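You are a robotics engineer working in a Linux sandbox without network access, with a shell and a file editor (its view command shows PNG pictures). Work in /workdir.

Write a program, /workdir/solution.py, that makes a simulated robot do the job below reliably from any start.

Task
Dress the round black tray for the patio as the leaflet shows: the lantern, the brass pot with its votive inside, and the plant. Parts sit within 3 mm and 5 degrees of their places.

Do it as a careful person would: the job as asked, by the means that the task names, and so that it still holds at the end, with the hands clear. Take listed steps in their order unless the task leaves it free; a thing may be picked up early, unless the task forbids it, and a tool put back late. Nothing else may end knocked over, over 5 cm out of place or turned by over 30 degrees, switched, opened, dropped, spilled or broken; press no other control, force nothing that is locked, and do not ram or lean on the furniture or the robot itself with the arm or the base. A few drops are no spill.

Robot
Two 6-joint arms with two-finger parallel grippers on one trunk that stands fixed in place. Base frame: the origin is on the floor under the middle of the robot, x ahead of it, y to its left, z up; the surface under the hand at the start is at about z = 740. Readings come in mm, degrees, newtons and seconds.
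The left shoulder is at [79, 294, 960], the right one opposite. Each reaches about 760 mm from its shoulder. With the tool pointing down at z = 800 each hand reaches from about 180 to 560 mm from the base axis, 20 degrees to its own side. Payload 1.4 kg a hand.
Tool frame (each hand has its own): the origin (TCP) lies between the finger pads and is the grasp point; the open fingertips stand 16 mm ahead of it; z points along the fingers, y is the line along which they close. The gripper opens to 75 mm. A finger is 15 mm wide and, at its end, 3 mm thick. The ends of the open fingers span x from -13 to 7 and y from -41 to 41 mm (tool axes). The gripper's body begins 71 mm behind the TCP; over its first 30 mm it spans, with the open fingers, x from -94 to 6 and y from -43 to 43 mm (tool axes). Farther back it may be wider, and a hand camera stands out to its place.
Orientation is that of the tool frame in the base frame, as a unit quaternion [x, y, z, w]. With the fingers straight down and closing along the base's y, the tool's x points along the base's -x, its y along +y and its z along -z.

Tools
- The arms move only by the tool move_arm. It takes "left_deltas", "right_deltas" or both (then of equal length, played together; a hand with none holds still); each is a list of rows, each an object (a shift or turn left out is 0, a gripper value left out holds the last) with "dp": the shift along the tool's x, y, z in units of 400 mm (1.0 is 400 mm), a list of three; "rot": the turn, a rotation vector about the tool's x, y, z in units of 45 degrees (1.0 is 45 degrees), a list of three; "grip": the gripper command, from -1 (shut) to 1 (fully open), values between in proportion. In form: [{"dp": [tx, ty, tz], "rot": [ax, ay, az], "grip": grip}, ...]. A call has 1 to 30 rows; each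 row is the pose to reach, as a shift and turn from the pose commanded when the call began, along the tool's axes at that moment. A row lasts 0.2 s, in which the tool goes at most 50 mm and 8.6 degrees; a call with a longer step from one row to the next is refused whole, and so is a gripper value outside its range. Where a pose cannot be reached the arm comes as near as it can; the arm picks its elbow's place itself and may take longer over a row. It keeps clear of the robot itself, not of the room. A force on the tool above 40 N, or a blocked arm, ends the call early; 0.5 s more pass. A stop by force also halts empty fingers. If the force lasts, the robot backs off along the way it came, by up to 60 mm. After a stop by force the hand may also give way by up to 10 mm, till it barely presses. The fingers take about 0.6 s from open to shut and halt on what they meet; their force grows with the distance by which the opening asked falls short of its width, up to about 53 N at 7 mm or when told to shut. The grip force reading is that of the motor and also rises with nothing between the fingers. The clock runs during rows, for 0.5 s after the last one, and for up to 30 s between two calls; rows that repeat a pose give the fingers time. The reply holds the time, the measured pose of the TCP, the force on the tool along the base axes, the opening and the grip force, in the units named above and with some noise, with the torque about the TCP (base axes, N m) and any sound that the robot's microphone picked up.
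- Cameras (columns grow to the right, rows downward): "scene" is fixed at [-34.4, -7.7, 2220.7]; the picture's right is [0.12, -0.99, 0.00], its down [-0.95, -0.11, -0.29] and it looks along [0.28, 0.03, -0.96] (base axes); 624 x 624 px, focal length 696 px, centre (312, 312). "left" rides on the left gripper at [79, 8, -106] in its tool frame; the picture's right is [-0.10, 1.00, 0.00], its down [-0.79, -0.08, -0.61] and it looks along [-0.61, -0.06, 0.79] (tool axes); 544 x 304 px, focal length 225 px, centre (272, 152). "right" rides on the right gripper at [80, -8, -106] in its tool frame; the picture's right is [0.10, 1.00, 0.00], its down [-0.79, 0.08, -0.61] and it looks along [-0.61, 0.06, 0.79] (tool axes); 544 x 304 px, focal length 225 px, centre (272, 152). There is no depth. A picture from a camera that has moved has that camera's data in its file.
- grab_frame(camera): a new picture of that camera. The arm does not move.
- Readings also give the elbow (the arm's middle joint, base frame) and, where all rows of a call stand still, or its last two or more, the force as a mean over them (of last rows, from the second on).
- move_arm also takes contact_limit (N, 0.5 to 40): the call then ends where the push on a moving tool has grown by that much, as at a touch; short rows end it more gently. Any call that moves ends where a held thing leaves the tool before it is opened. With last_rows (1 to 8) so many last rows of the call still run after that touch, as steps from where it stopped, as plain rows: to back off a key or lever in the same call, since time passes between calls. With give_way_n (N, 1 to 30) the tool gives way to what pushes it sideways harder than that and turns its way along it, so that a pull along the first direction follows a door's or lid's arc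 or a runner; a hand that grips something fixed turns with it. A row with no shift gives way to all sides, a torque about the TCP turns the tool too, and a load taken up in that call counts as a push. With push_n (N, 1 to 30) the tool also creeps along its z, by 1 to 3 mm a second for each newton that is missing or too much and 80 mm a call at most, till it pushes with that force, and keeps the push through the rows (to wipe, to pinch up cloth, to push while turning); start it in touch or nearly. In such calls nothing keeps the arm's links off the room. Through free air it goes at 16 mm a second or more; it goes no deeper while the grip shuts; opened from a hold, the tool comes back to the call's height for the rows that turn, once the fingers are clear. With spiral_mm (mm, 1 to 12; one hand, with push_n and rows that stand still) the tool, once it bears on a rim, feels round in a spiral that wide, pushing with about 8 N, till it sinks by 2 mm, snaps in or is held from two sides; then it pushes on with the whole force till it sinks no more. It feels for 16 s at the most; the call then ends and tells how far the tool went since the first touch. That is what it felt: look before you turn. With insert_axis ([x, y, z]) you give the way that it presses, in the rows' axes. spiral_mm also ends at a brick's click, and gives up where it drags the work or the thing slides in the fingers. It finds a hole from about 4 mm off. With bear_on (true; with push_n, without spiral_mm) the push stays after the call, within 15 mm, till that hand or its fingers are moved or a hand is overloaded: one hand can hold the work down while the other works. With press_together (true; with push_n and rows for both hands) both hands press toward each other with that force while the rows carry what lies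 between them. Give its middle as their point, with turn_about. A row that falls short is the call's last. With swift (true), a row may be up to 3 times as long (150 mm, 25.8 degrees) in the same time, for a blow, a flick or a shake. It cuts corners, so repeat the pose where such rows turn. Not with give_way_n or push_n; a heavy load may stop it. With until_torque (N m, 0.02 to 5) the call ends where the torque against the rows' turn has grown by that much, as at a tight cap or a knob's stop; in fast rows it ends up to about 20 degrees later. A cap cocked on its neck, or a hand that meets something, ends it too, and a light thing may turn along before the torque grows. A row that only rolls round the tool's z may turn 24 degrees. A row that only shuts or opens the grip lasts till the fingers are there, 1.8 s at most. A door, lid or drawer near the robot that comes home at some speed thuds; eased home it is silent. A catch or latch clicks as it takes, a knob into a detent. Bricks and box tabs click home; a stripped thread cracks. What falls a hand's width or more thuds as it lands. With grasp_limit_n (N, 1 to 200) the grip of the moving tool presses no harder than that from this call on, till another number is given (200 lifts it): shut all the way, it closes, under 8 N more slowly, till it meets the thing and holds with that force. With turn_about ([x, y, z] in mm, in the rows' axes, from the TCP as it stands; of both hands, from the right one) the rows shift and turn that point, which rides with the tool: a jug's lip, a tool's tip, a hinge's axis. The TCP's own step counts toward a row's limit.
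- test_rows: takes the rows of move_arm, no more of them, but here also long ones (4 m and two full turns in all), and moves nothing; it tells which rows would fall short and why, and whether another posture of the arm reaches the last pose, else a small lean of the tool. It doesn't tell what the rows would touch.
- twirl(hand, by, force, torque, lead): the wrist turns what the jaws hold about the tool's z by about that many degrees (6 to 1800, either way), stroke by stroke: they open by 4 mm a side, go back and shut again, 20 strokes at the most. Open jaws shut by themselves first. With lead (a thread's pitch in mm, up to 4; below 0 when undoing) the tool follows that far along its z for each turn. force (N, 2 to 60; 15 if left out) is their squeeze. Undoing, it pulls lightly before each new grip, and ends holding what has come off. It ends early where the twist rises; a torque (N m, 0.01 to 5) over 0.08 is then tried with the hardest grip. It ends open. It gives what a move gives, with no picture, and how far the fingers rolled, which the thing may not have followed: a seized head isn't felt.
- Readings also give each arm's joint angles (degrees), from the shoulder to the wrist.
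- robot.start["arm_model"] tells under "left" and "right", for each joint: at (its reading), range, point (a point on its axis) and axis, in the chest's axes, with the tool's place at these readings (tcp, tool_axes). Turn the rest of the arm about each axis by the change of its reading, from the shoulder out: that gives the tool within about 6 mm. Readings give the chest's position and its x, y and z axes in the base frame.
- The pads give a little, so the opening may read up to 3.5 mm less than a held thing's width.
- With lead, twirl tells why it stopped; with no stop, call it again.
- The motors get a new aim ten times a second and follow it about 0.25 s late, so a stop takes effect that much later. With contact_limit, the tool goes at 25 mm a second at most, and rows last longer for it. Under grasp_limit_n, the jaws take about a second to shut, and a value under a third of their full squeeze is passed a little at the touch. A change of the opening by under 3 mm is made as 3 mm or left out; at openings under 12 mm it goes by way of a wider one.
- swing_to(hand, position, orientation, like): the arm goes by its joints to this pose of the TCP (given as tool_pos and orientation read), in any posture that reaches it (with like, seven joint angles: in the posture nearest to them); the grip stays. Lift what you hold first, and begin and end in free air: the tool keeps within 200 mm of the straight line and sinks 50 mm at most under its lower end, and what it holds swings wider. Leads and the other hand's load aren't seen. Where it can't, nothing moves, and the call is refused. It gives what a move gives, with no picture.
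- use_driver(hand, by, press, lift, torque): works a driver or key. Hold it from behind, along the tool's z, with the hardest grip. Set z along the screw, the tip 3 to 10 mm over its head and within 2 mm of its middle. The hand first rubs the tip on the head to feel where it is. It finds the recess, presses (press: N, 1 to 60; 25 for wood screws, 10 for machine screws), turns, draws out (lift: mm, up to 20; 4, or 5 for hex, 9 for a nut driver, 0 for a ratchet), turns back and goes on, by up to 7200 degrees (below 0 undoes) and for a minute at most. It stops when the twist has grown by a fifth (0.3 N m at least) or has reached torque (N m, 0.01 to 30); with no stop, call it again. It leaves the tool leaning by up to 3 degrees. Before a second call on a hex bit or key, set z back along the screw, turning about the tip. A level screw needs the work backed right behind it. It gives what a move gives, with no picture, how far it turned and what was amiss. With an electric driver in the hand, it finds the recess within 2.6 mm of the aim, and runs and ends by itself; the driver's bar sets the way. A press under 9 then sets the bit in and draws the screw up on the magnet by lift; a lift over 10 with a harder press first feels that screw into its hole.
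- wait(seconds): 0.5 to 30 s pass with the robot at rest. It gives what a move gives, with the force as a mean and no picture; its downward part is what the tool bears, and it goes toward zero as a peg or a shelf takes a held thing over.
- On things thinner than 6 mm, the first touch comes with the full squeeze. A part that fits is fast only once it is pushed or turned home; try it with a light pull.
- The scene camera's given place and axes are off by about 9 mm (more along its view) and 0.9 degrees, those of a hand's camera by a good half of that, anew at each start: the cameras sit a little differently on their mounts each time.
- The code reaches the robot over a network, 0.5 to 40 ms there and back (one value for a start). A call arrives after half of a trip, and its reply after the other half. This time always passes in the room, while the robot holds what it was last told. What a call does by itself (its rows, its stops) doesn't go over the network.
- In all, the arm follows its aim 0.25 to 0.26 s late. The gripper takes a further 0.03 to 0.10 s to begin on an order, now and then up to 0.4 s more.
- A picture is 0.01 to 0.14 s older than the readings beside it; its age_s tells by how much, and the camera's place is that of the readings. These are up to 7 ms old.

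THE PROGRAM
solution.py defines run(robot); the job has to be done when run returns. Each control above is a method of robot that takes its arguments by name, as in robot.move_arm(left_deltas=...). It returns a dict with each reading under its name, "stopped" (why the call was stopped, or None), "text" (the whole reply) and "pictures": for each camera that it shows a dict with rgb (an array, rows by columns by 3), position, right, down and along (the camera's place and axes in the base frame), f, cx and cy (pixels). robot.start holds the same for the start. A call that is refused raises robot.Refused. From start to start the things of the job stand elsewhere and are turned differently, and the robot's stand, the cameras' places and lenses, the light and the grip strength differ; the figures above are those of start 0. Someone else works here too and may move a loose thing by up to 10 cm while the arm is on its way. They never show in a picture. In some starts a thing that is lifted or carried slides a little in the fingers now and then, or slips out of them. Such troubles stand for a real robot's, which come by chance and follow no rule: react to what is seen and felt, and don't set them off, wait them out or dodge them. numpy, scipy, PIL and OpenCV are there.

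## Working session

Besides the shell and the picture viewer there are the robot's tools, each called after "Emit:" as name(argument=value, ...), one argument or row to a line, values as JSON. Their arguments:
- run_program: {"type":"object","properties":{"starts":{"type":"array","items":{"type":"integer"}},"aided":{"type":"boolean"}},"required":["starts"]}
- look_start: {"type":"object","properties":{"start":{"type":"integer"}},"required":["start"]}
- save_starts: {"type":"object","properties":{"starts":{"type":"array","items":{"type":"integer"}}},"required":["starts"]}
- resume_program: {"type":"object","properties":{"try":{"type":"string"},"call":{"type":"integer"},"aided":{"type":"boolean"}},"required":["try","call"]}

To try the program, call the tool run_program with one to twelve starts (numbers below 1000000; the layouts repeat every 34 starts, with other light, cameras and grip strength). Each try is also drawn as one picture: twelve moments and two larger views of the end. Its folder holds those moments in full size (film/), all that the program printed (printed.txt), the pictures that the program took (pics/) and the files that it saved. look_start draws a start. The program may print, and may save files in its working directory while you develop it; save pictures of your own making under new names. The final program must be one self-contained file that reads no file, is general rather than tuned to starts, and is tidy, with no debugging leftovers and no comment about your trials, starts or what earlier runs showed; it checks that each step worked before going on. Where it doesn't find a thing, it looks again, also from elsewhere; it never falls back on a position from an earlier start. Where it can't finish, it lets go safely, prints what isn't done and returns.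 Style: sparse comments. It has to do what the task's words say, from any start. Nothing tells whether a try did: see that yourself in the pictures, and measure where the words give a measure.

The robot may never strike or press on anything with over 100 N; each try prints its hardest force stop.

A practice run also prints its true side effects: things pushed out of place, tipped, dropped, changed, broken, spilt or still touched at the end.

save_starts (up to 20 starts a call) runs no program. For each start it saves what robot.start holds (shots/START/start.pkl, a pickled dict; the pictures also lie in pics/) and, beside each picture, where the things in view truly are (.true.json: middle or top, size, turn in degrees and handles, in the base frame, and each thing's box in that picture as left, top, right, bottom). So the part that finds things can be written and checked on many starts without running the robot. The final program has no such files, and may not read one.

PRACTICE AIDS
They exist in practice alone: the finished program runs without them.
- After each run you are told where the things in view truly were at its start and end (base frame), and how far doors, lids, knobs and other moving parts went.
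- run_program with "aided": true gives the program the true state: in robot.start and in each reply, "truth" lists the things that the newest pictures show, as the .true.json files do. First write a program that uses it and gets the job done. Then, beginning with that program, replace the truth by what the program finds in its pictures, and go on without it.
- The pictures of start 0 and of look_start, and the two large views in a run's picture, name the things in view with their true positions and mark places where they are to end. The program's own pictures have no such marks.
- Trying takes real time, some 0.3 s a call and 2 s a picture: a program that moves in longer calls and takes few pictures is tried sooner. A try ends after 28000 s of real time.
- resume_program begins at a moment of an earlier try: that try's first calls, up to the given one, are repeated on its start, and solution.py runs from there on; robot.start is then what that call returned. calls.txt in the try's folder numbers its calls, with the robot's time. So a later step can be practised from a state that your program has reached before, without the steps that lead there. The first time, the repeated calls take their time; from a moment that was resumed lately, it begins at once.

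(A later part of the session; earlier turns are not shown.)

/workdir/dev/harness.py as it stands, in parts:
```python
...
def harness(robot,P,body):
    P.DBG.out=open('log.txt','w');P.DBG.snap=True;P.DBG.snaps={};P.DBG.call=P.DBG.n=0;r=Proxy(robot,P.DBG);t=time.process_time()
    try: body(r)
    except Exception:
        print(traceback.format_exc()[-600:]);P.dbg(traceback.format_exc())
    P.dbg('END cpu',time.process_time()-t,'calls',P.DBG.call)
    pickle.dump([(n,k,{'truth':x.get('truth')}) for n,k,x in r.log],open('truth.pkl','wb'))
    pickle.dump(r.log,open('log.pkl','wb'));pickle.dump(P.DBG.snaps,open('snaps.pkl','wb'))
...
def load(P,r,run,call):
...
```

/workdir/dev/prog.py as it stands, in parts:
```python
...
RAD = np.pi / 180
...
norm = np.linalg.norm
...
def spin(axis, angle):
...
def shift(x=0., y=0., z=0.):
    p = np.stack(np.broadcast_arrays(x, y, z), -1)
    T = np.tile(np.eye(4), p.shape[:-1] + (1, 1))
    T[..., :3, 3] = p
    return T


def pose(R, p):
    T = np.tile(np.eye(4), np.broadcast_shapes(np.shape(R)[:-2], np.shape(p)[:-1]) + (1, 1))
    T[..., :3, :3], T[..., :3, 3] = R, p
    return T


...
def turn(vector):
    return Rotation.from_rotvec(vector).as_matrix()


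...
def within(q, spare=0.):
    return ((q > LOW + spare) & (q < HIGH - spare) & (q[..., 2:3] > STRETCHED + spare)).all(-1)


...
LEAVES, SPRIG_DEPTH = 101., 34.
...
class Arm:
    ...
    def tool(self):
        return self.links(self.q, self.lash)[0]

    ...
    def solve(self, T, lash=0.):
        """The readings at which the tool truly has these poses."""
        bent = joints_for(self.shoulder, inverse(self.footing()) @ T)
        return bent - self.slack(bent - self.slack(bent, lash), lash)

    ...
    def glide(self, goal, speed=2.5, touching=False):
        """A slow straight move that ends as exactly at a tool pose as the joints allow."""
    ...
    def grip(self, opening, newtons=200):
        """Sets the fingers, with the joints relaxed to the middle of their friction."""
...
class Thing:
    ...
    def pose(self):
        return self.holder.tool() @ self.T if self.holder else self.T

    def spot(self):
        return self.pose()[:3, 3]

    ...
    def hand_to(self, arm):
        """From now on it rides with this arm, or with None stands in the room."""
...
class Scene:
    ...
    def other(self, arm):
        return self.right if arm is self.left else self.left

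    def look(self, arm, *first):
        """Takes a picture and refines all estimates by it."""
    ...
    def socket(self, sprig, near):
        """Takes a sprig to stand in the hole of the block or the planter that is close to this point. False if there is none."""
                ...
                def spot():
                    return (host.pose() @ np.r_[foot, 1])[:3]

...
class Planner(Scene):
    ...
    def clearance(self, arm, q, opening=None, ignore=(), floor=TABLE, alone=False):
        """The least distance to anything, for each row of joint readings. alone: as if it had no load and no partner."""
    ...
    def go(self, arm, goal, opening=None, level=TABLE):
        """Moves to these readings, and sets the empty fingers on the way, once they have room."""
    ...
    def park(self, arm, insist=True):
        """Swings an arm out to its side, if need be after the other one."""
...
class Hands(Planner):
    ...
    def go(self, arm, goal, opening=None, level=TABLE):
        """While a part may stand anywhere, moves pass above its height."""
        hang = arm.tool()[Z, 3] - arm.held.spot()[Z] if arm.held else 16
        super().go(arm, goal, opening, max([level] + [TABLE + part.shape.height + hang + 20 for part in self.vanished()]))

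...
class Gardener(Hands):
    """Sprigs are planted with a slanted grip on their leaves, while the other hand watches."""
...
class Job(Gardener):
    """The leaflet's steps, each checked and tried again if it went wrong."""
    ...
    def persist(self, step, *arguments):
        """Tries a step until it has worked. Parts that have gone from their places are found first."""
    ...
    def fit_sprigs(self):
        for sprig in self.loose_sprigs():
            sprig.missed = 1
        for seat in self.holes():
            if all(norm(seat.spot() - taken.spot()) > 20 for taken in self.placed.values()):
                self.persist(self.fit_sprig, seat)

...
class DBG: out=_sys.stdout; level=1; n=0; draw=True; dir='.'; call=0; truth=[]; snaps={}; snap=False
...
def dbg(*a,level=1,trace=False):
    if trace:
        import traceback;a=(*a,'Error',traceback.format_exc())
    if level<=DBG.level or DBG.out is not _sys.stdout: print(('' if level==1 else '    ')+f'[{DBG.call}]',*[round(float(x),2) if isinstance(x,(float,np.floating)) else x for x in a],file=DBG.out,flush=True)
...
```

```bash
cd /workdir && cat dev/harness.py | head -70; cat t138.py; grep -n "release\|nudge" runs/050_start617/log.txt | head -30; grep -n "def fit_sprig" -A48 src/i_job.py
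```

```text
import sys,pickle,traceback,time,os,json
import numpy as np,cv2
class Proxy:
    def __init__(s,robot,DBG):
        s.r=robot;s.start=robot.start;s.Refused=robot.Refused;s.log=[('start',{},robot.start)];s.D=DBG;s.seen=[];s.note(robot.start)
    def note(s,r):
        new=r.get('truth') or []
        s.seen=[t for t in s.seen if not any(t['name']==x['name'] and ('sprig' != t['name'][-5:] or np.linalg.norm(np.subtract(t['centre'],x['centre']))<25) for x in new)]+list(new)
        s.D.truth=s.seen
    def __getattr__(s,n):
        if n.startswith('__'): raise AttributeError(n)
        def f(**k):
            r=getattr(s.r,n)(**k);s.D.call+=1;s.log.append((n,k,dict(r,pictures={c:dict(p,png=cv2.imencode('.png',p['rgb'])[1],rgb=None) for c,p in r.get('pictures',{}).items()})))
            if n=='grab_frame': s.note(r)
            return r
        return f
def snapshot(job,name):
    r=job.robot;job.robot=None;pickle.dump(job,open(name,'wb'));job.robot=r
def harness(robot,P,body):
    P.DBG.out=open('log.txt','w');P.DBG.snap=True;P.DBG.snaps={};P.DBG.call=P.DBG.n=0;r=Proxy(robot,P.DBG);t=time.process_time()
    try: body(r)
    except Exception:
        print(traceback.format_exc()[-600:]);P.dbg(traceback.format_exc())
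    P.dbg('END cpu',time.process_time()-t,'calls',P.DBG.call)
    pickle.dump([(n,k,{'truth':x.get('truth')}) for n,k,x in r.log],open('truth.pkl','wb'))
    pickle.dump(r.log,open('log.pkl','wb'));pickle.dump(P.DBG.snaps,open('snaps.pkl','wb'))
def report(P,job,truth=None):
    truth=truth or P.DBG.truth
    for t in job.known():
        c=(t.pose()@[0,0,t.shape.height/2,1])[:3] if t.name!='leaflet' else (t.pose()@[96,0,132,1])[:3]
        m=[x for x in truth if x['name'].endswith(t.name)]
        if m:
            x=min(m,key=lambda x:np.linalg.norm(c-x['centre']));z=t.pose()[:3,2]
            yaw=np.arctan2(z[1],z[0]) if t.name=='sprig' else np.arctan2(*t.pose()[1::-1,0])
            P.dbg('REP',t.name,c,'err',c-x['centre'],'tilt',t.tilt()/P.RAD,x['tilt'],'yaw',yaw/P.RAD,x['yaw'])
    P.dbg('unknown',[t.name for t in [*job.parts.values(),*job.sprigs] if t.T is None])
class Replay:
    """replays a logged run, as long as the calls are of the same kind"""
    class Refused(Exception): pass
    def __init__(s,d): s.log=pickle.load(open(d+'/log.pkl','rb'));s.start=s.log[0][2];s.k=0
    def __getattr__(s,n):
        if n.startswith('__'): raise AttributeError(n)
        def f(**k):
            s.k+=1;assert s.log[s.k][0]==n,(s.k,n);return s.log[s.k][2]
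        return f
def load(P,r,run,call):
    job=pickle.load(open(f'/workdir/runs/{run}/job{call}.pkl','rb'));job.robot=r;P.DBG.call=call
    for t in [*job.parts.values(),*job.sprigs]: t.shape=P.SHAPES[t.name]
    fresh=object.__new__(P.Job);r0=pickle.load(open(f'/workdir/shots/0/start.pkl','rb'))
    class R: start=r0
    fresh.__init__(R)
    for k,v in vars(fresh).items():
        if not hasattr(job,k): setattr(job,k,v)
    for a,b in zip([*job.arms,*job.parts.values(),*job.sprigs],[*fresh.arms,*fresh.parts.values(),*fresh.sprigs]):
        for k,v in vars(b).items():
            if not hasattr(a,k): setattr(a,k,v)
    for n,s in fresh.seats.items(): s.host=job.parts[s.host.name];job.seats[n]=s
    return job

def rgb_of(log,call,name):
    return cv2.imdecode(log[call][2]['pictures'][name]['png'],cv2.IMREAD_COLOR)
class Past:
    """the job as it was when a call's picture had just been taken"""
    def __init__(s,run):
        import glob
        d=sorted(glob.glob(f'/workdir/runs/{run}*'))[0];s.log=pickle.load(open(d+'/log.pkl','rb'));s.snaps=pickle.load(open(d+'/snaps.pkl','rb'));s.dir=d
    def at(s,call):
        job,arm,first=pickle.loads(s.snaps[call]);pic=dict(s.log[call][2]['pictures'][arm.name]);pic['rgb']=rgb_of(s.log,call,arm.name)
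        class R:
            def grab_frame(_,camera): return {'pictures':{camera:pic}}
# sheet of raw pictures by call:  cols run call[:x,y,w]...   (crop about x,y of width w)
import sys,pickle,glob;sys.path.insert(0,'dev')
import numpy as np,cv2
from PIL import Image,ImageDraw
cols=int(sys.argv[1]);d=glob.glob(f'runs/{sys.argv[2]}*')[0];log=pickle.load(open(d+'/log.pkl','rb'));items=sys.argv[3:]
w=1500//cols;h=w*304//544
sheet=Image.new('RGB',(cols*w,-(-len(items)//cols)*h))
for i,it in enumerate(items):
    c,*crop=it.split(':');p=list(log[int(c)][2]['pictures'].values())[0]
    im=Image.fromarray(cv2.imdecode(p['png'],cv2.IMREAD_COLOR))
    if crop:
        x,y,s=map(int,crop[0].split(','));im=im.crop((x-s//2,y-s*152//544,x+s//2,y+s*152//544))
    im=im.resize((w,h),Image.LANCZOS);ImageDraw.Draw(im).text((3,3),c,fill=(255,255,0));sheet.paste(im,(i%cols*w,i//cols*h))
sheet.save('tmp/sheet.png')
979:[447] release 50
986:[453] nudge -3.5 [-5.15  1.26 -1.71]
990:[455] nudge -1.1 [-1.35 -0.23 -1.45]
994:[457] nudge -0.2 [ 1.46 -1.32  2.23]
1127:[523] release 50
1134:[529] nudge -3.5 [-4.05  0.63 -0.07]
1138:[531] nudge -1.1 [-1.13  0.63  0.01]
1142:[533] nudge -0.2 [ 0.65 -1.4   0.26]
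1267:[599] release 50
1274:[605] nudge -3.5 [-5.2   0.54 -1.36]
1278:[607] nudge -1.1 [-2.89 -0.35 -1.3 ]
1282:[609] nudge -0.2 [0.95 0.28 1.11]
1406:[676] release 50
1413:[682] nudge -3.5 [-3.75  0.04 -0.63]
1417:[684] nudge -1.1 [-0.24 -0.63  1.59]
291:    def fit_sprig(self, seat):
292-        arm, views = self.right, []
293-        sprig = self.ready_sprig(arm, seat)
294-        if not seat.holds(sprig):
295-            self.inspect(sprig)
296-            grasp = self.choose(sprig, seat, [arm])[2]
297-            if grasp is None:
298-                raise Trouble('no sprig is within reach')
299-            self.take(arm, sprig, HOLDS['sprig'], grasp)
300-            views.append(self.plant(arm, seat))
301-        if not (self.shows_planted(sprig, views) and seat.holds(sprig)):
302-            sprig.missed = 1
303-            raise Trouble('a sprig is not in its hole')
304-        self.socket(sprig, seat.spot())
305-        self.placed[sprig] = seat
306-        dbg('placed sprig')
307-
308-    def free_hands(self):
309-        """Puts down what the hands hold and draws them back."""
310-        for arm, gently in itertools.product(self.arms, (True, True, False)):
311-            try:
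312-                if arm.held and arm.grips() and gently:
313-                    self.put_down(arm)
314-                elif arm.hold:
315-                    if arm.held and arm.grips():
316-                        self.sink(arm)
317-                    if arm.held:
318-                        arm.held.missed = 1
319-                    self.let_go(arm)
320-            except Trouble as trouble:
321-                dbg('TROUBLE in recovery', trouble)
322-
323-    def persist(self, step, *arguments):
324-        """Tries a step until it has worked. Parts that have gone from their places are found first."""
325-        for self.setbacks in range(8):
326-            try:
327-                for part in self.vanished():
328-                    self.inspect(part)
329-                return step(*arguments)
330-            except (Trouble, ValueError) as trouble:
331-                dbg('TROUBLE', repr(trouble), trace=not isinstance(trouble, Trouble))
332-                last = trouble
333-                self.free_hands()
334-        raise last
335-
336-    def fit_parts(self):
337-        while to_do := [name for name in self.seats if self.parts[name] not in self.placed]:
338-            self.persist(self.fit_part, to_do[0])
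339-            self.undo_strays()
--
341:    def fit_sprigs(self):
342-        for sprig in self.loose_sprigs():
343-            sprig.missed = 1
344-        for seat in self.holes():
345-            if all(norm(seat.spot() - taken.spot()) > 20 for taken in self.placed.values()):
346-                self.persist(self.fit_sprig, seat)
347-
348-    def review(self):
349-        """Looks over the finished tray. A sprig that does not show no longer counts as placed."""
350-        views = []
351-        for arm in self.arms:
352-            self.park(self.other(arm))
353-            self.view_from(arm, self.tray.spot() + [0, 0, 90], 300, 10, row=95, through=self.known())
354-            views.append(self.look(arm, self.tray, self.parts['lantern lid'], self.parts['pot lid']))
355-        for sprig in self.sprigs:
356-            if sprig in self.placed and not self.shows_planted(sprig, views):
357-                del self.placed[sprig]
358-        dbg('review', [(thing.name, round(float(norm((thing.spot() - seat.root.spot())[:2])), 1), thing.missed) for thing, seat in self.placed.items()])
359-
360-    def left_over(self):
361-        things = [self.parts[name] for name in self.seats] + self.sprigs
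362-        return [thing.name for thing in things if thing not in self.placed or self.strayed(thing)]
363-
364-    def dress(self):
365-        self.persist(self.explore)
366-        for last_round in False, True:
367-            self.fit_parts()
368-            self.fit_sprigs()
369-            self.persist(self.review)
370-            if last_round or not self.left_over():
371-                return
372-            self.undo_strays()
373-
374-    def finish(self):
375-        for arm in self.arms:
376-            try:
377-                self.park(arm)
378-            except Trouble as trouble:
379-                print(f'Not parked: {trouble}.')
380-        missing = self.left_over()
381-        print(f'Not in place: {", ".join(missing)}.' if missing else 'The tray is dressed.')
382-
383-
384-def run(robot):
385-    job = Job(robot)
386-    try:
387-        job.dress()
388-    except Exception as trouble:
389-        dbg('TROUBLE, the last', repr(trouble), trace=True)
```

```bash
cd /workdir && sed -n 70,100p dev/harness.py; python - <<'EOF'
import pickle
log=pickle.load(open('runs/050_start617/log.pkl','rb'))
print([(c,log[c][1].get('camera')) for c in range(440,470) if log[c][0]=='grab_frame'])
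print([(c,log[c][1].get('camera')) for c in range(590,625) if log[c][0]=='grab_frame'])
EOF
python t138.py 3 050_start617 451 457 460 603 609 612
```

```text
            def grab_frame(_,camera): return {'pictures':{camera:pic}}
        job.robot=R();return job,arm,first
[(440, 'left'), (442, 'left'), (444, 'left'), (446, 'left'), (451, 'right'), (453, 'right'), (455, 'right'), (457, 'right'), (460, 'left'), (463, 'right'), (465, 'right'), (467, 'right'), (469, 'right')]
[(590, 'left'), (592, 'left'), (594, 'left'), (596, 'left'), (598, 'left'), (603, 'right'), (605, 'right'), (607, 'right'), (609, 'right'), (612, 'left'), (616, 'right'), (618, 'right'), (621, 'right'), (623, 'right')]
```

View /workdir/tmp/sheet.png

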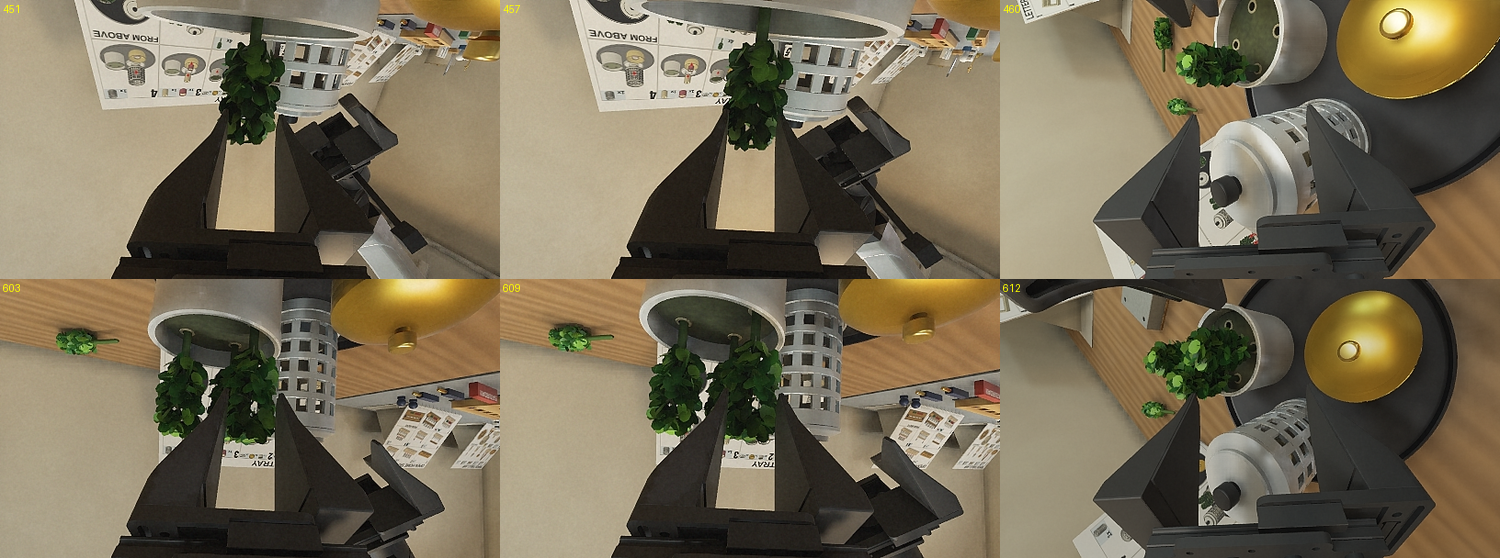

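```bash
cd /workdir && cat src/f_plan.py; grep -n "class Seat" -A42 src/g_hands.py; grep -n "def approaches" -A22 src/g_hands.py;  grep -n "def aim" -A14 src/g_hands.py; grep -n "^HOLDS" -A16 src/g_hands.py
```

```text
# ---------------------------------------------------------------- planning

POST = Shape([(0, 0), (52, 0), (52, 125), (0, 125)])
GUARD = Shape([(-156, 0), (156, 0), (156, 63), (-156, 63)], depth=850)
LOW_ZONE = Shape([(-150, 0), (170, 0), (170, 38), (-150, 38)], depth=500)
TALL_ZONE = Shape([(0, 0), (300, 0), (300, 300), (0, 300)], depth=500)
WALL = Shape([(0, 0), (60, 0), (60, 600), (0, 600)], depth=2000)
PARKED = np.array([72, -5, 95, 80, 0, 0]) * RAD


class Planner(Scene):
    """Collision-free moves and places to look from."""

    def solids(self, ignore=()):
        """The things, the robot's own stand, the wall and the neighbours' stretches of the table."""
        if self.tray.T is None:
            return self.bodies(ignore) + [TRUNK]
        low = 800 + 4 * min(self.setbacks, 4)
        zones = (LOW_ZONE, 0, low), (LOW_ZONE, 0, -low), (TALL_ZONE, 190, 920), (TALL_ZONE, 190, -920), (WALL, 440, 0)
        return self.bodies(ignore) + [TRUNK] + [(zone, shift(*self.tray.spot() + [x, y, 0])) for zone, x, y in zones]

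    def clearance(self, arm, q, opening=None, ignore=(), floor=TABLE, alone=False):
        """The least distance to anything, for each row of joint readings. alone: as if it had no load and no partner."""
        centres, radii, T = arm.balls(q, arm.width if opening is None else opening)
        big = radii >= 15
        as_read = carry(shift(z=-797) @ chain(arm.shoulder, q)[0], hand_dots(OPEN))
        guard = 4 * (GUARD.distance(as_read) - np.maximum(radii[9:], 6.5) - 6).min(-1)
        if arm.held and not alone:
            skin = carry(T @ arm.held.T, arm.held.shape.skin)
            centres, radii = np.concatenate([centres, skin], -2), np.r_[radii, np.zeros(skin.shape[-2])]
            big = np.r_[big, np.arange(skin.shape[-2]) % 9 == 0]
        room = (centres[..., Z] - radii).min(-1) - floor
        room = np.where(room > 0, room * (1 + 2 * alone), room)
        for shape, there in self.solids([arm.held, *ignore]):
            room = np.minimum(room, (shape.distance(carry(inverse(there), centres)) - radii).min(-1) + shape.give)
        post = POST.distance(centres[..., 8:, :] - arm.shoulder + [0, 0, 70]) - radii[8:]
        own = norm(centres[..., 8:, :][..., big[8:], None, :] - centres[..., None, :4, :], axis=-1) - radii[8:][big[8:], None] - 38
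        room = np.min([room, guard, post.min(-1), own.min((-1, -2))], 0)
        if alone:
            return room
        theirs, sizes, _ = self.other(arm).balls(self.other(arm).q, self.other(arm).width)
        keep = (sizes >= 15) | (np.arange(len(sizes)) % 6 == 0)
        few = big | (np.arange(len(radii)) % 6 == 0)
        apart = norm(centres[..., few, None, :] - theirs[keep], axis=-1) - radii[few, None] - sizes[keep] - 20
        return np.minimum(room, apart.min((-1, -2)))

    @staticmethod
    def leg(arm, a, b):
        """Joint readings from a to b: straight and without tipping the hand, if the arm can."""
        ends = arm.links(np.array([a, b]))[0]
        f = np.linspace(0, 1, int(max(norm(ends[1, :3, 3] - ends[0, :3, 3]) / 14, abs(b - a).max() / (4 * RAD))) + 3)[:, None]
        plain = a + f * (b - a)
        R = arm.links(plain)[0][:, :3, :3]
        up = (R @ unit(ends[0, 2, :3] * (1 - f) + ends[1, 2, :3] * f)[..., None])[..., 0]
        level = arm.solve(pose(turn(np.cross(up, [0, 0, 1])) @ R, ends[0, :3, 3] * (1 - f) + ends[1, :3, 3] * f))
        level[[0, -1]] = a, b
        smooth = within(level[1:-1], -RAD).all() and abs(np.diff(level, axis=0)).max() < 12 * RAD
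        return level if smooth else plain

    @staticmethod
    def raised(arm, q, height):
        """Readings that put the tool this much higher, as straight above as the arm can."""
        T = arm.links(q)[0]
        inward = unit((arm.shoulder - T[:3, 3]) * [1, 1, 0])
        for back in (0, 15, 40):
            higher = arm.solve(shift(*inward * back + [0, 0, height]) @ T)
            if within(higher):
                return higher
        return np.clip(q - [0, height / 450, 0, 0, 0, 0], LOW, HIGH)

    def route(self, arm, goal, opening, level, margin=14.):
        """The shortest low way to these readings that keeps clear, if possible above a level, as a list of legs."""
        ends = np.array([arm.q, goal])
        spots = arm.links(ends)[0][:, :3, 3]
        floor = TABLE + 14
        at_ends = self.clearance(arm, ends, opening, floor=floor)
        checked = {}

        def free(a, b):
            key = a.tobytes() + b.tobytes()
            if key not in checked:
                leg = self.leg(arm, a, b)
                T = arm.links(leg)[0]
                needed = margin
                for k in (0, 1):
                    away = np.maximum(norm(T[:, :3, 3] - spots[k], axis=1), 100 * abs(leg - ends[k]).max(1))
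                    aside = norm(T[:, :2, 3] - spots[k, :2], axis=1) + 60 * abs(leg - ends[k])[:, [0, 4, 5]].max(1)
                    needed = np.minimum(needed, at_ends[k] - 2 + .08 * away + .3 * aside)
                checked[key] = leg if (self.clearance(arm, leg, opening, floor=floor) >= needed).all() else None
            return checked[key]

        def attempt(stops):
            stops = [q for k, q in enumerate(stops) if k == 0 or abs(q - stops[k - 1]).max() > 1e-4]
            legs = []
            for a, b in zip(stops, stops[1:]):
                legs.append(free(a, b))
                if legs[-1] is None:
                    return None
            return legs

        top = spots[:, Z].max()
        heights = [(0, 0)] + sorted({tuple(np.maximum(z - spots[:, Z], 0)) for z in np.r_[
            spots[:, Z].min() + np.arange(15, top - spots[:, Z].min(), 25), top + np.array([0, 15, 30, 50, 75, 105, 140, 190])]})
        heights.sort(key=lambda pair: (spots[:, Z] + pair).min() < level)
        stages = [[self.raised(arm, q, h) if h > 1 else q for q, h in zip(ends, pair)] for pair in heights]
        for a, b in stages:
            legs = attempt([arm.q, a, b, goal])
            if legs is not None:
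                return legs
        random = np.random.default_rng(0)
        starts = [a for a, _ in stages if attempt([arm.q, a]) is not None]
        stops = [b for _, b in stages if attempt([b, goal]) is not None]
        for k in range(260):
            a, b = starts[random.integers(len(starts))], stops[random.integers(len(stops))]
            f = random.uniform()
            via = a + f * (b - a) + random.normal(size=6) * (6 + k / 8) * RAD
            if within(via) and (not arm.held or arm.links(via)[0][2, :3] @ arm.tool()[2, :3] > .9 - k / 600):
                legs = attempt([arm.q, a, via, b, goal])
                if legs is not None:
                    return legs
        if margin > 5:
            return self.route(arm, goal, opening, level, 5.)
        raise Trouble(f'no free way for the {arm.name} arm')

    def go(self, arm, goal, opening=None, level=TABLE):
        """Moves to these readings, and sets the empty fingers on the way, once they have room."""
        if opening is not None and opening > arm.width + 3:
            higher = np.array([self.raised(arm, arm.q, height) for height in range(0, 100, 15)])
            now, *wider = (self.clearance(arm, higher, width) for width in np.linspace(arm.width, opening, 3))
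            if first := np.argmax(np.min(wider, 0) > np.minimum(now - 1, 12)):
                dbg('room to open', 15 * first, now[0], np.min(wider, 0)[0])
                self.go(arm, higher[first])
        legs = self.route(arm, goal, None if opening is None else max(opening, arm.width), level)
        dbg('go', arm.name, len(legs), arm.links(goal)[0][:3, 3], goal / RAD, level=2)
        if legs:
            arm.travel(legs, 26. if arm.held else 42., opening)
        elif opening is not None:
            arm.grip(opening)

    def park(self, arm, insist=True):
        """Swings an arm out to its side, if need be after the other one."""
        goal = PARKED * [arm.side, 1, 1, 1, 1, 1]
        try:
            if abs(goal - arm.q).max() > 3 * RAD:
                self.go(arm, goal, None if arm.held else OPEN)
        except Trouble:
            if not insist or self.other(arm).hold:
                raise
            self.park(self.other(arm), False)
            self.park(arm, False)

    @staticmethod
    def strain(q):
        """A cost for postures near the joints' limits or with the arm stretched out."""
        spare = np.minimum(q - LOW, HIGH - q)
        spare[..., 2] = np.minimum(spare[..., 2], q[..., 2] - STRETCHED)
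        return (np.maximum(1 - spare / (22 * RAD), 0) ** 2).sum(-1) + .15 * (q[..., 4:] ** 2).sum(-1)

    def viewpoints(self, arm, probes, distance, slant=15., bearing=None, twist=None, row=62, lowest=0., through=()):
        """Readings at which these points show well above the fingers, at about this distance and slant; best first."""
        spot = probes.mean(0)
        home = np.arctan2(*(arm.shoulder - spot)[1::-1])
        d, tilt, around, roll = grid(distance * np.array([.85, 1, 1.2, 1.5]), np.arange(0, 80, 9) * RAD,
                                     np.arange(0, 360, 20) * RAD, np.array([0, -30, 30, -60, 60, -90, 90, -125, 125, 180]) * RAD)
        aimed = shift(*spot) @ spin(Z, home + around + np.pi) @ spin(Y, np.pi - tilt) @ shift(z=-d) @ spin(Z, roll + np.pi / 2)
        tools = aimed @ spin(X, np.arctan2(row - CENTRE[1], FOCAL)) @ inverse(arm.lens())
        q = arm.solve(tools)
        cost = abs(tilt / RAD - slant) / 14 + 3.5 * abs(np.log(d / distance)) + self.strain(q) + .4 * norm(q - arm.q, axis=1)
        if bearing is not None:
            cost += 3 * np.sin(tilt) * abs(wrap(home + around - bearing))
        if twist is not None:
            cost += 3 * abs(q[:, 5] - twist)
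        order = np.argsort(cost)
        order = order[within(q[order], 2 * RAD) & (tools[order, Z, 3] > lowest)]
        centres, radii, _ = self.other(arm).balls(self.other(arm).q, self.other(arm).width)
        for first in range(0, len(order), 60):
            batch = order[first:first + 60]
            for k in batch[self.clearance(arm, q[batch], OPEN) > 18]:
                eye = aimed[k, :3, 3]
                ray = np.linspace(probes, eye, 25).reshape(-1, 3)
                if (norm(ray[:, None] - centres, axis=2) > radii + 6).all() and not self.hidden(probes, eye, through, 12., 1.):
                    yield q[k]

    def view_from(self, arm, spot, distance, slant=15., **wishes):
        """Moves the camera to where it sees a spot."""
        self.go_to_any(arm, self.viewpoints(arm, spot + circle(18, 0, np.arange(4) * np.pi / 2), distance, slant, **wishes))

    def go_to_any(self, arm, goals):
        for goal in itertools.islice(goals, 6):
            try:
                return self.go(arm, goal, None if arm.held else OPEN)
            except Trouble as trouble:
                dbg('no way', trouble)
        raise Trouble(f'the {arm.name} camera finds no place to look from')
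58:class Seat:
59-    """Where a part belongs: on its host, so far down inside a rim, and to be brought in from so high.
60-
61-    root: the seat on the tray that it stands over.
62-    """
63-
64-    def __init__(self, host, offset, depth=0., clear=0., root=None, leeway=1.):
65-        self.host, self.offset, self.depth, self.hover = host, np.array(offset), depth, max(clear + 14, depth + 32)
66-        self.root, self.leeway = root or self, leeway + .3 * bool(depth)
67-
68-    def spot(self):
69-        return self.host.spot() + (self.host.pose()[:3, :3] @ self.offset if self.host.name == 'planter' else self.offset)
70-
71-    def target(self):
72-        """The spot to aim at: within its play, toward where the plan has it."""
73-        off = (self.root.spot() - self.spot()) * [1, 1, 0]
74-        return self.spot() + off / max(1.4, norm(off))
75-
76-    def holds(self, sprig):
77-        return sprig.T is not None and norm(sprig.spot() - self.spot()) < 6 and sprig.tilt() < 10 * RAD
78-
79-    def miss(self, thing):
80-        """How far a thing is beside and above its seat."""
81-        off = thing.spot() - self.spot()
82-        dbg('over', thing.name, off, thing.tilt() / RAD)
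83-        return norm(off[:2]), off[Z]
84-
85-
86-class Hands(Planner):
87-    """Picking parts up and setting them down."""
88-
89-    def __init__(self, robot):
90-        super().__init__(robot)
91-        self.seats, self.placed, self.failed_grasps = {}, {}, []
92-
93-    def vanished(self):
94-        """The loose parts that have shown not to be where they were."""
95-        return [part for part in map(self.parts.get, self.seats) if part.missed and not part.holder and part not in self.placed]
96-
97-    def go(self, arm, goal, opening=None, level=TABLE):
98-        """While a part may stand anywhere, moves pass above its height."""
99-        hang = arm.tool()[Z, 3] - arm.held.spot()[Z] if arm.held else 16
100-        super().go(arm, goal, opening, max([level] + [TABLE + part.shape.height + hang + 20 for part in self.vanished()]))
256:    def approaches(self, arm, seat):
257-        """Tool poses for setting the held thing down, the best first."""
258-        tools, cost = self.seat_cost(arm, arm.held, seat, inverse(arm.held.T))
259-        cost += .1 * np.nan_to_num(abs(arm.solve(tools) - arm.q)[:, 5])
260-        if arm.held is self.planter and seat.leeway < 5:
261-            cost[np.arange(len(cost)) % 9 > 0] = np.inf
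262-        if not np.isfinite(cost).any():
263-            raise Trouble(f'the {arm.held.name} cannot be brought to its place')
264-        return tools[np.argsort(cost)[:np.isfinite(cost).sum()]]
265-
266-    def second_opinion(self, arm, seat, bearings=(None,)):
267-        """Has the other hand look at the held part from the side. False if it finds no place to look from."""
268-        thing, watcher, seen = arm.held, self.other(arm), False
269-        for bearing in bearings:
270-            try:
271-                self.view_from(watcher, thing.spot() + [0, 0, 5], 190 + thing.shape.height / 2, 55,
272-                               bearing=bearing, row=80, through=[thing, *self.stack(seat)])
273-            except Trouble:
274-                continue
275-            self.check_load(arm, 1.5 * (not seen), 2 * (not seen), seat.host, eye=watcher)
276-            seat.miss(thing)  # dbg
277-            seen = True
278-        return seen
249:    def aim(self, arm, tool, spot):
250-        """The tool pose near this one in which the held thing stands upright on a spot."""
251-        R = upright(tool @ arm.held.T)[:3, :3]
252-        if arm.held is self.planter:
253-            R = turn([0, 0, -wrap(np.arctan2(R[1, 0], R[0, 0]), np.pi / 2)]) @ R
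254-        return pose(R, spot) @ inverse(arm.held.T)
255-
256-    def approaches(self, arm, seat):
257-        """Tool poses for setting the held thing down, the best first."""
258-        tools, cost = self.seat_cost(arm, arm.held, seat, inverse(arm.held.T))
259-        cost += .1 * np.nan_to_num(abs(arm.solve(tools) - arm.q)[:, 5])
260-        if arm.held is self.planter and seat.leeway < 5:
261-            cost[np.arange(len(cost)) % 9 > 0] = np.inf
262-        if not np.isfinite(cost).any():
263-            raise Trouble(f'the {arm.held.name} cannot be brought to its place')
42:HOLDS = {'planter': upright_hold(53.7, 5.2, 80.5, 97, 200), 'pot': upright_hold(50.5, 4, 38, 61.5, 200),
43-         'sleeve': upright_hold(51.1, 5.8, 124, 149.5, 200, 6), 'lantern base': upright_hold(0, 56.4, 10.5, 27.5, 35),
44-         'votive': upright_hold(0, 40, 21, 43.5, 20), 'candle': upright_hold(0, 46, 52, 90, 25),
45-         'pot lid': upright_hold(0, 16, 29, 44.5, 35), 'lantern lid': upright_hold(0, 22, 27.5, 42.5, 35),
46-         'sprig': Hold([(slanted(70 + slant / 3, slant), (slant - 48) / 16) for slant in (48, 55, 62, 69, 76)], 37, 34, 8, 27, 27)}
47-BY_LEAVES = Hold([(slanted(height + 6 * (slant < 50), side * slant), abs(slant - 90) / 40 + abs(height - 100) / 4)
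48-                  for height in (100, 112) for slant in (90, 70, 110, 56, 130, 48, 42, 37, 141) for side in (1, -1)], 37, 34, 8, 27, 27)
49-BY_STEM = Hold([(slanted(max(height - less, 9), side * slant, 8), 1 + abs(slant - 90) / 40 + less / 15) for less in (0, 18, 37)
50-                for height, slant in ((32, 90), (42, 108), (22, 72), (46, 122), (14, 55), (46, 134), (12, 45), (46, 145), (10, 36), (46, 157))
51-                if less < height for side in (1, -1)], 7, 16, 15, 2, 22)
52-ASKEW = Hold([(slanted(height, side * slant, deep) @ spin(Z, skew * RAD), dislike + abs(skew) / 6)
53-              for skew in (0, 12, -12, 24, -24, 42, -42) for height, deep, dislike in ((106, 8, 3), (102, 14, 4.5), (110, 15, 8), (118, 8, 15))
54-              for slant in (36, 42, 48, 55, 64, 78) for side in (1, -1)], 37, 30, 8, 22, 33)
55-TURNING = {'sprig': (BY_LEAVES, BY_STEM, ASKEW), 'votive': [lying_hold(24, 40, 20)], 'candle': [lying_hold(50, 46, 25)]}
56-
57-
58-class Seat:
```

```bash
cd /workdir && grep -n "def glide" -A42 src/c_arm.py; grep -n "def grip(" -A24 src/c_arm.py; grep -n "def grips" -A6 src/c_arm.py;  grep -n "def take" -A50 src/g_hands.py; cat build.py; grep -n "def dbg_view" -A25 dev/prog.py
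```

```text
235:    def glide(self, goal, speed=2.5, touching=False):
236-        """A slow straight move that ends as exactly at a tool pose as the joints allow."""
237-        start, end = self.tool(), self.solve(goal, self.lash)
238-        end = self.solve(goal, np.clip(self.lash + (end - self.q) / (.2 * RAD), -1, 1))
239-        step = gap(goal, start)
240-        f = np.linspace(0, 1, int(np.clip(max(norm(step[:3]), 200 * norm(step[3:])) / speed, 3, 26)) + 1)[:, None]
241-        path = self.solve(nudged(start, f * step))
242-        if not np.isfinite(path).all() or not within(end, -2 * RAD):
243-            raise Trouble(f'the {self.name} arm cannot reach that far')
244-        self.play((path + (1 - f) * (self.q - path[0]) + f * (end - path[-1]))[1:], touching=touching)
245-
246-    def grips(self):
247-        return self.hold.least < self.width < self.hold.width + 9
248-
249-    def grip(self, opening, newtons=200):
250-        """Sets the fingers, with the joints relaxed to the middle of their friction."""
251-        rest = self.q + Friction.terms(np.zeros(6), *self.torques(self.q)) @ self.friction.x * RAD
252-        done = self.send(np.linspace(self.command, rest, 3)[[1, 2, 2, 2, 2, 2]], opening, grasp_limit_n=newtons)
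253-        for _ in range(8 * (opening == 0)):
254-            before = self.width
255-            done = done and self.send(np.array([rest] * 3))
256-            if before - self.width < .4:
257-                break
258-        self.moved(self.reading(self.reply))
259-        if not done:
260-            raise Trouble(f'the {self.name} hand was stopped')
249:    def grip(self, opening, newtons=200):
250-        """Sets the fingers, with the joints relaxed to the middle of their friction."""
251-        rest = self.q + Friction.terms(np.zeros(6), *self.torques(self.q)) @ self.friction.x * RAD
252-        done = self.send(np.linspace(self.command, rest, 3)[[1, 2, 2, 2, 2, 2]], opening, grasp_limit_n=newtons)
253-        for _ in range(8 * (opening == 0)):
254-            before = self.width
255-            done = done and self.send(np.array([rest] * 3))
256-            if before - self.width < .4:
257-                break
258-        self.moved(self.reading(self.reply))
259-        if not done:
260-            raise Trouble(f'the {self.name} hand was stopped')
246:    def grips(self):
247-        return self.hold.least < self.width < self.hold.width + 9
248-
249-    def grip(self, opening, newtons=200):
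250-        """Sets the fingers, with the joints relaxed to the middle of their friction."""
251-        rest = self.q + Friction.terms(np.zeros(6), *self.torques(self.q)) @ self.friction.x * RAD
252-        done = self.send(np.linspace(self.command, rest, 3)[[1, 2, 2, 2, 2, 2]], opening, grasp_limit_n=newtons)
148:    def take_cost(self, arm, thing, hold, grasp, limit=None):
149-        """How awkward a grasp is from each side, counting also what would hide the thing from the camera, and past failures."""
150-        tools, rise = thing.pose() @ AROUND @ grasp, max(hold.depth + 25, self.headroom(thing))
151-        sight = carry(tools, np.outer([.25, .4, .55, .7, .85], arm.lens()[:3, 3]))
152-        hidden = np.min([shape.distance(carry(inverse(T), sight)) for shape, T in self.bodies([thing])], (0, 2)) < 3
153-        failures = sum((norm((tools - T)[:, :3, 3], axis=1) < 25) & (norm((tools - T)[:, :3, :3], axis=(1, 2)) < .45) for T in self.failed_grasps)
154-        return self.stand_cost(arm, tools, rise, hold.opening, thing, self.way_in(thing), 4. * hidden + 3. * failures, limit)
155-
156-    def seat_cost(self, arm, thing, seat, grasp):
157-        hold = HOLDS[thing.name]
158-        tools = shift(*seat.spot()) @ AROUND @ grasp
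159-        unsteady = 3 * np.nan_to_num(np.maximum(1 - (arm.solve(tools)[:, 2] - STRETCHED) / (35 * RAD), 0)) ** 2
160-        return tools, self.stand_cost(arm, tools, max(seat.hover, hold.depth + 12), hold.width + 10, thing, extra=unsteady)
161-
162-    def choose(self, thing, seat, arms):
163-        """The cost, arm and grasp of the best way to take a thing that also suits its seat, if it has one."""
164-        hold, options = HOLDS[thing.name], [(np.inf, None, None)]
165-        for arm, (grasp, dislike) in itertools.product(arms, hold.grasps):
166-            cost = self.take_cost(arm, thing, hold, grasp) + dislike
167-            if seat and np.isfinite(cost).any():
168-                leaving = self.seat_cost(arm, thing, seat, grasp)[1]
169-                cost += 1.5 * (np.tile(leaving.reshape(4, -1).min(0), 4) if thing is self.planter else leaving.min())
170-            options.append((cost.min(), arm, AROUND[cost.argmin()] @ grasp))
171-        cost, arm, grasp = min(options, key=lambda option: option[0])
172-        dbg('choose', thing.name, arm and arm.name, cost, 'pitch', arm and np.arccos(-grasp[2, 2]) / RAD)
173-        return cost, arm, grasp
174-
175-    def way_out(self, arm):
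176-        """The shift that takes the gripped thing off its place: up, unless something hangs over it."""
177-        if arm.held not in self.sprigs or arm.held.tilt() < 45 * RAD:
178-            return UP * (45 if arm.held in self.sprigs else max(self.headroom(arm.held), 24))
179-        inward = unit((arm.shoulder - arm.held.spot()) * [1, 1, 0]) * np.interp(arm.q[2] - STRETCHED, (10 * RAD, 25 * RAD), (12, 0))
180-        ways = np.vstack([30 * UP + inward, circle(75, 8, np.arange(0, 360, 20) * RAD)])
181-        q = np.nan_to_num([arm.solve(shift(*share * ways.T) @ arm.tool()) for share in (.2, .4, .6, .8, 1)])
182-        room = np.where(within(q).all(0), self.clearance(arm, q, floor=TABLE - 30), -99)
183-        return ways[0 if room[-1, 0] > min(8, room[0, 0] + 5) else np.argmax(np.minimum(room, 25).mean(0) + room.min(0))]
184-
185:    def take(self, arm, thing, hold, grasp):
186-        """Grips a thing and lifts it, making sure at each stage that it is still there."""
187-        start, up = thing.pose(), self.way_in(thing)
188-        socketed = thing in self.sprigs and thing.tilt() < 8 * RAD
189-
190-        def goal():
191-            return (upright(thing.pose()) if socketed else thing.pose()) @ grasp
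192-
193-        def mind_others():
194-            for other in self.vanished():
195-                if other is not thing and self.setbacks < 5:
196-                    raise Trouble(f'the {other.name} is not where it was')
197-
198-        def confirm(least):
199-            if not self.sighted(self.look(arm, thing), thing, least - .03 * self.setbacks) or norm(thing.spot() - start[:3, 3]) > 20:
200-                thing.missed += 1
201-                raise Trouble(f'the {thing.name} is not where it was')
202-            mind_others()
203-
204-        mind_others()
205-        self.failed_grasps.append(goal())
206-        self.park(self.other(arm))
207-        self.go(arm, arm.solve(self.backed(goal(), hold.depth + 25, up)), hold.opening)
208-        arm.hold = hold
209-        for way in (hold.depth + 4, 0):
210-            confirm(.45)
211-            arm.glide(self.backed(goal(), way, up), 3.)
212-        thing.shaded = True
213-        for allowed in (1.5, 2.5, 3.5, 5) if socketed else (4, 5, 6, 7 + self.setbacks):
214-            confirm(.35)
215-            dbg('at grasp', gap(arm.tool(), goal()) / sigmas(1, 1))
216-            if norm(gap(arm.tool(), goal())[:3]) < allowed:
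217-                break
218-            arm.glide(goal(), touching=True)
219-        else:
220-            raise Trouble(f'the fingers are not around the {thing.name}')
221-        arm.grip(0, hold.newtons)
222-        dbg('gripped', thing.name, arm.width)
223-        tool = arm.tool()
224-        skew = np.cross(tool[:3, 1], thing.T[:3, 2]) * (tool[:3, 1] @ thing.T[:3, 2]) * (hold is ASKEW or socketed)
225-        thing.nudge(lever((thing.spot() - tool[:3, 3]) * (not socketed)) @ np.r_[0, 0, 0, skew])
226-        thing.loosen((2, 2, .7), np.array([1.5, 1.5, 3]) + abs(skew) / RAD / 3, tool[:3, 3])
227-        for below in self.stack(self.seats[thing.name]) if self.headroom(thing) else ():
228-            below.loosen((1.5, 1.5, 0))
229-        self.look(arm, thing)
230-        if not arm.grips():
231-            raise Trouble(f'the {thing.name} is not in the fingers')
232-        thing.hand_to(arm)
233-        arm.glide(shift(*self.way_out(arm)) @ arm.tool(), 3., touching=True)
234-        self.check_load(arm, .6, 2)
235-        self.failed_grasps.pop()
import ast,glob,re,sys
def source(): return ''.join(open(f).read() for f in sorted(glob.glob('/workdir/src/*.py')))
def dev():
    s=source();open('/workdir/dev/prog.py','w').write(s+'\n\n'+open('/workdir/dev/hooks.py').read())
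def clean():
    s=source();lines=s.split('\n');drop=set();put={}
    def isdbg(n): return isinstance(n,ast.Expr) and isinstance(n.value,ast.Call) and getattr(n.value.func,'id','').startswith('dbg') or lines[n.lineno-1].endswith('# dbg')
    for node in ast.walk(ast.parse(s)):
        for field in ('body','orelse','finalbody'):
            body=getattr(node,field,None)
            if isinstance(body,list) and body:
                bad=[n for n in body if isdbg(n)]
                for n in bad: drop|=set(range(n.lineno-1,n.end_lineno))
                if len(bad)==len(body): put[body[0].lineno-1]=' '*body[0].col_offset+'continue'
                if isinstance(node,ast.ExceptHandler) and node.name and not any(isinstance(x,ast.Name) and x.id==node.name for n in body if n not in bad for x in ast.walk(n)):
                    put[node.lineno-1]=lines[node.lineno-1].replace(' as '+node.name,'')
    out='\n'.join(put.get(k,l) for k,l in enumerate(lines) if k not in drop or k in put)
    assert 'dbg' not in out,[l for l in out.split('\n') if 'dbg' in l]
    compile(out,'solution.py','exec')
    return out
if __name__=='__main__':
    dev();open('/workdir/dev/final.py','w').write(clean())
    if 'final' in sys.argv: open('/workdir/solution.py','w').write(clean())
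    if 'dev' in sys.argv: open('/workdir/solution.py','w').write(open('/workdir/dev/full.py').read())
2469:def dbg_view(job,view,when,first=()):
2470-    if when=='before':
2471-        DBG.n+=1
2472-        if DBG.snap:
2473-            r=job.robot;job.robot=None;DBG.snaps[DBG.call]=_pk.dumps((job,view.arm,first));job.robot=r
2474-        return
2475-    dbg('look',DBG.n,view.arm.name,' '.join(f"{t.name[:3]}{t.name[-1]}:{f.count}/{f.match*100:.0f}" for t,f in view.fits.items() if f))
2476-    o=''
2477-    for t in first:
2478-        if t.T is None: continue
2479-        c=(t.pose()@[0,0,t.shape.height/2,1])[:3];m=[x for x in DBG.truth if x['name'].endswith(t.name)]
2480-        if m: x=min(m,key=lambda x:norm(c-x['centre']));o+=f" | {t.name} true {np.array(x['centre']).astype(int)} t{x['tilt']} y{x['yaw']:.0f} err {np.round(c-x['centre'],1)} t{t.tilt()/RAD:.1f}"
2481-    if o: dbg('   ',o)
2482-    if DBG.draw: cv2.imwrite(f'{DBG.dir}/v{DBG.call:03d}.jpg',overlay(job,view)[...,::-1],[1,85])
```

```bash
cd /workdir && cat > dev/exp_lean.py <<'EOF'
import sys; sys.path.insert(0,'/workdir/dev')
import prog as P, harness as H, numpy as np, contextlib, random
from prog import *
plain=P.Gardener.leave_upright
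def truelean(job,seat):
    t=P.DBG.truth;pl=[x for x in t if 'planter' in x['name']];sp=[x for x in t if 'boxwood' in x['name']]
    if not pl or not sp: return None
    want=(seat.spot()-job.planter.spot())[:2]+pl[0]['centre'][:2]
    x=min(sp,key=lambda x:norm(x['centre'][:2]-want));e=x['centre'][:2]-want
    return [round(float(e[0]),1),round(float(e[1]),1),x['tilt'],x['centre'][2]] if norm(e)<9 else None
def leave_upright(self,arm,seat,tool):
    sprig,hold,home=arm.held,arm.hold,seat.spot()
    order=list('RRRNN');random.shuffle(order);order.append('N')
    for n,v in enumerate(order):
        base=shift(*(seat.spot()-home))@tool
        if n:
            self.go(arm,arm.solve(base@shift(z=-40)),50);self.look(arm,self.planter)
            arm.glide(base@shift(z=-12),4.);self.look(arm,self.planter);arm.glide(base);arm.hold=hold;arm.grip(0,8);P.dbg('regrip',arm.width)
            self.socket(sprig,seat.spot());sprig.hand_to(arm)
        if v=='N': plain(self,arm,seat,base)
        else:
            a=random.uniform(0,6.28);pivot=seat.spot()+[0,0,SPRIG_DEPTH/2]
            with contextlib.suppress(Trouble):
                arm.glide(pose(turn(2.5*RAD*np.array([np.cos(a),np.sin(a),0])),pivot)@shift(*-pivot-[0,0,.5])@base,touching=True)
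            sprig.hand_to(None);arm.grip(50);arm.hold=None;self.socket(sprig,seat.spot());arm.glide(arm.tool()@shift(z=-45),4.)
        self.park(self.other(arm))
        self.socket(sprig,seat.spot());spot=seat.spot();calls=[]
        for angle in 0,20,40,-20,-40:
            q=arm.solve(shift(*spot)@spin(Z,angle*RAD)@shift(*-spot)@base@shift(z=-48))
            room=self.clearance(arm,np.nan_to_num(q),50) if within(q,2*RAD) else -99
            P.dbg('view',angle,room)
            if room>8:
                with contextlib.suppress(Trouble):
                    self.go(arm,q);self.look(arm,self.planter);calls.append((angle,P.DBG.call))
        P.dbg('EXP',repr((v,n,self.sprigs.index(sprig),np.round(seat.offset,2).tolist(),calls,truelean(self,seat))))
def dress(self):
    self.persist(self.explore)
    self.persist(self.fit_part,'planter')
    self.persist(self.fit_part,'pot')
    self.persist(self.fit_part,'pot lid')
    self.fit_sprigs()
P.Gardener.leave_upright=leave_upright;P.Job.dress=dress
def run(robot):
    H.harness(robot,P,P.run)
EOF
python build.py && cp dev/exp_lean.py solution.py; grep -n "def fit_part" -A32 src/i_job.py
```

```text
214:    def fit_part(self, name):
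215-        thing, seat = self.parts[name], self.seats[name]
216-        if seat.host.missed and not self.covered(seat.host):
217-            self.inspect(seat.host, 210 + seat.host.shape.radius)
218-        self.inspect(thing)
219-        self.stand_up(thing)
220-        if not self.choose(thing, seat, self.arms)[1]:
221-            self.make_room(thing, lambda: self.choose(thing, seat, self.arms)[1])
222-            self.inspect(thing)
223-        _, arm, grasp = self.choose(thing, seat, self.arms)
224-        if not arm:
225-            raise Trouble(f'the {name} is out of reach')
226-        self.take(arm, thing, HOLDS[name], grasp)
227-        try:
228-            self.lower(arm, seat)
229-        finally:
230-            self.park(self.other(arm))
231-        self.let_go(arm)
232-        if not self.sits(arm, thing, seat):
233-            raise Trouble(f'the {name} is not in its place')
234-        self.placed[thing] = seat
235-        dbg('placed', name, [(other.name, round(norm((other.spot() - seat.root.spot())[:2]), 1)) for other in self.stack(seat)])
236-
237-    def strayed(self, thing, limit=2.8):
238-        """Whether a part that has been placed is no longer where the plan has it."""
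239-        if thing.T is None:
240-            return True
241-        off = thing.spot() - self.placed[thing].root.spot()
242-        return thing not in self.sprigs and (norm(off[:2]) > limit or thing.tilt() > 4 * RAD)
243-
244-    def undo_strays(self):
245-        """Frees the first part that has strayed of what stands over it, so that it is set anew."""
246-        planted = len(self.loose_sprigs()) < len(self.sprigs)
--
336:    def fit_parts(self):
337-        while to_do := [name for name in self.seats if self.parts[name] not in self.placed]:
338-            self.persist(self.fit_part, to_do[0])
339-            self.undo_strays()
340-
341-    def fit_sprigs(self):
342-        for sprig in self.loose_sprigs():
343-            sprig.missed = 1
344-        for seat in self.holes():
345-            if all(norm(seat.spot() - taken.spot()) > 20 for taken in self.placed.values()):
346-                self.persist(self.fit_sprig, seat)
347-
348-    def review(self):
349-        """Looks over the finished tray. A sprig that does not show no longer counts as placed."""
350-        views = []
351-        for arm in self.arms:
352-            self.park(self.other(arm))
353-            self.view_from(arm, self.tray.spot() + [0, 0, 90], 300, 10, row=95, through=self.known())
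354-            views.append(self.look(arm, self.tray, self.parts['lantern lid'], self.parts['pot lid']))
355-        for sprig in self.sprigs:
356-            if sprig in self.placed and not self.shows_planted(sprig, views):
357-                del self.placed[sprig]
358-        dbg('review', [(thing.name, round(float(norm((thing.spot() - seat.root.spot())[:2])), 1), thing.missed) for thing, seat in self.placed.items()])
359-
360-    def left_over(self):
361-        things = [self.parts[name] for name in self.seats] + self.sprigs
362-        return [thing.name for thing in things if thing not in self.placed or self.strayed(thing)]
363-
364-    def dress(self):
365-        self.persist(self.explore)
366-        for last_round in False, True:
367-            self.fit_parts()
368-            self.fit_sprigs()
```

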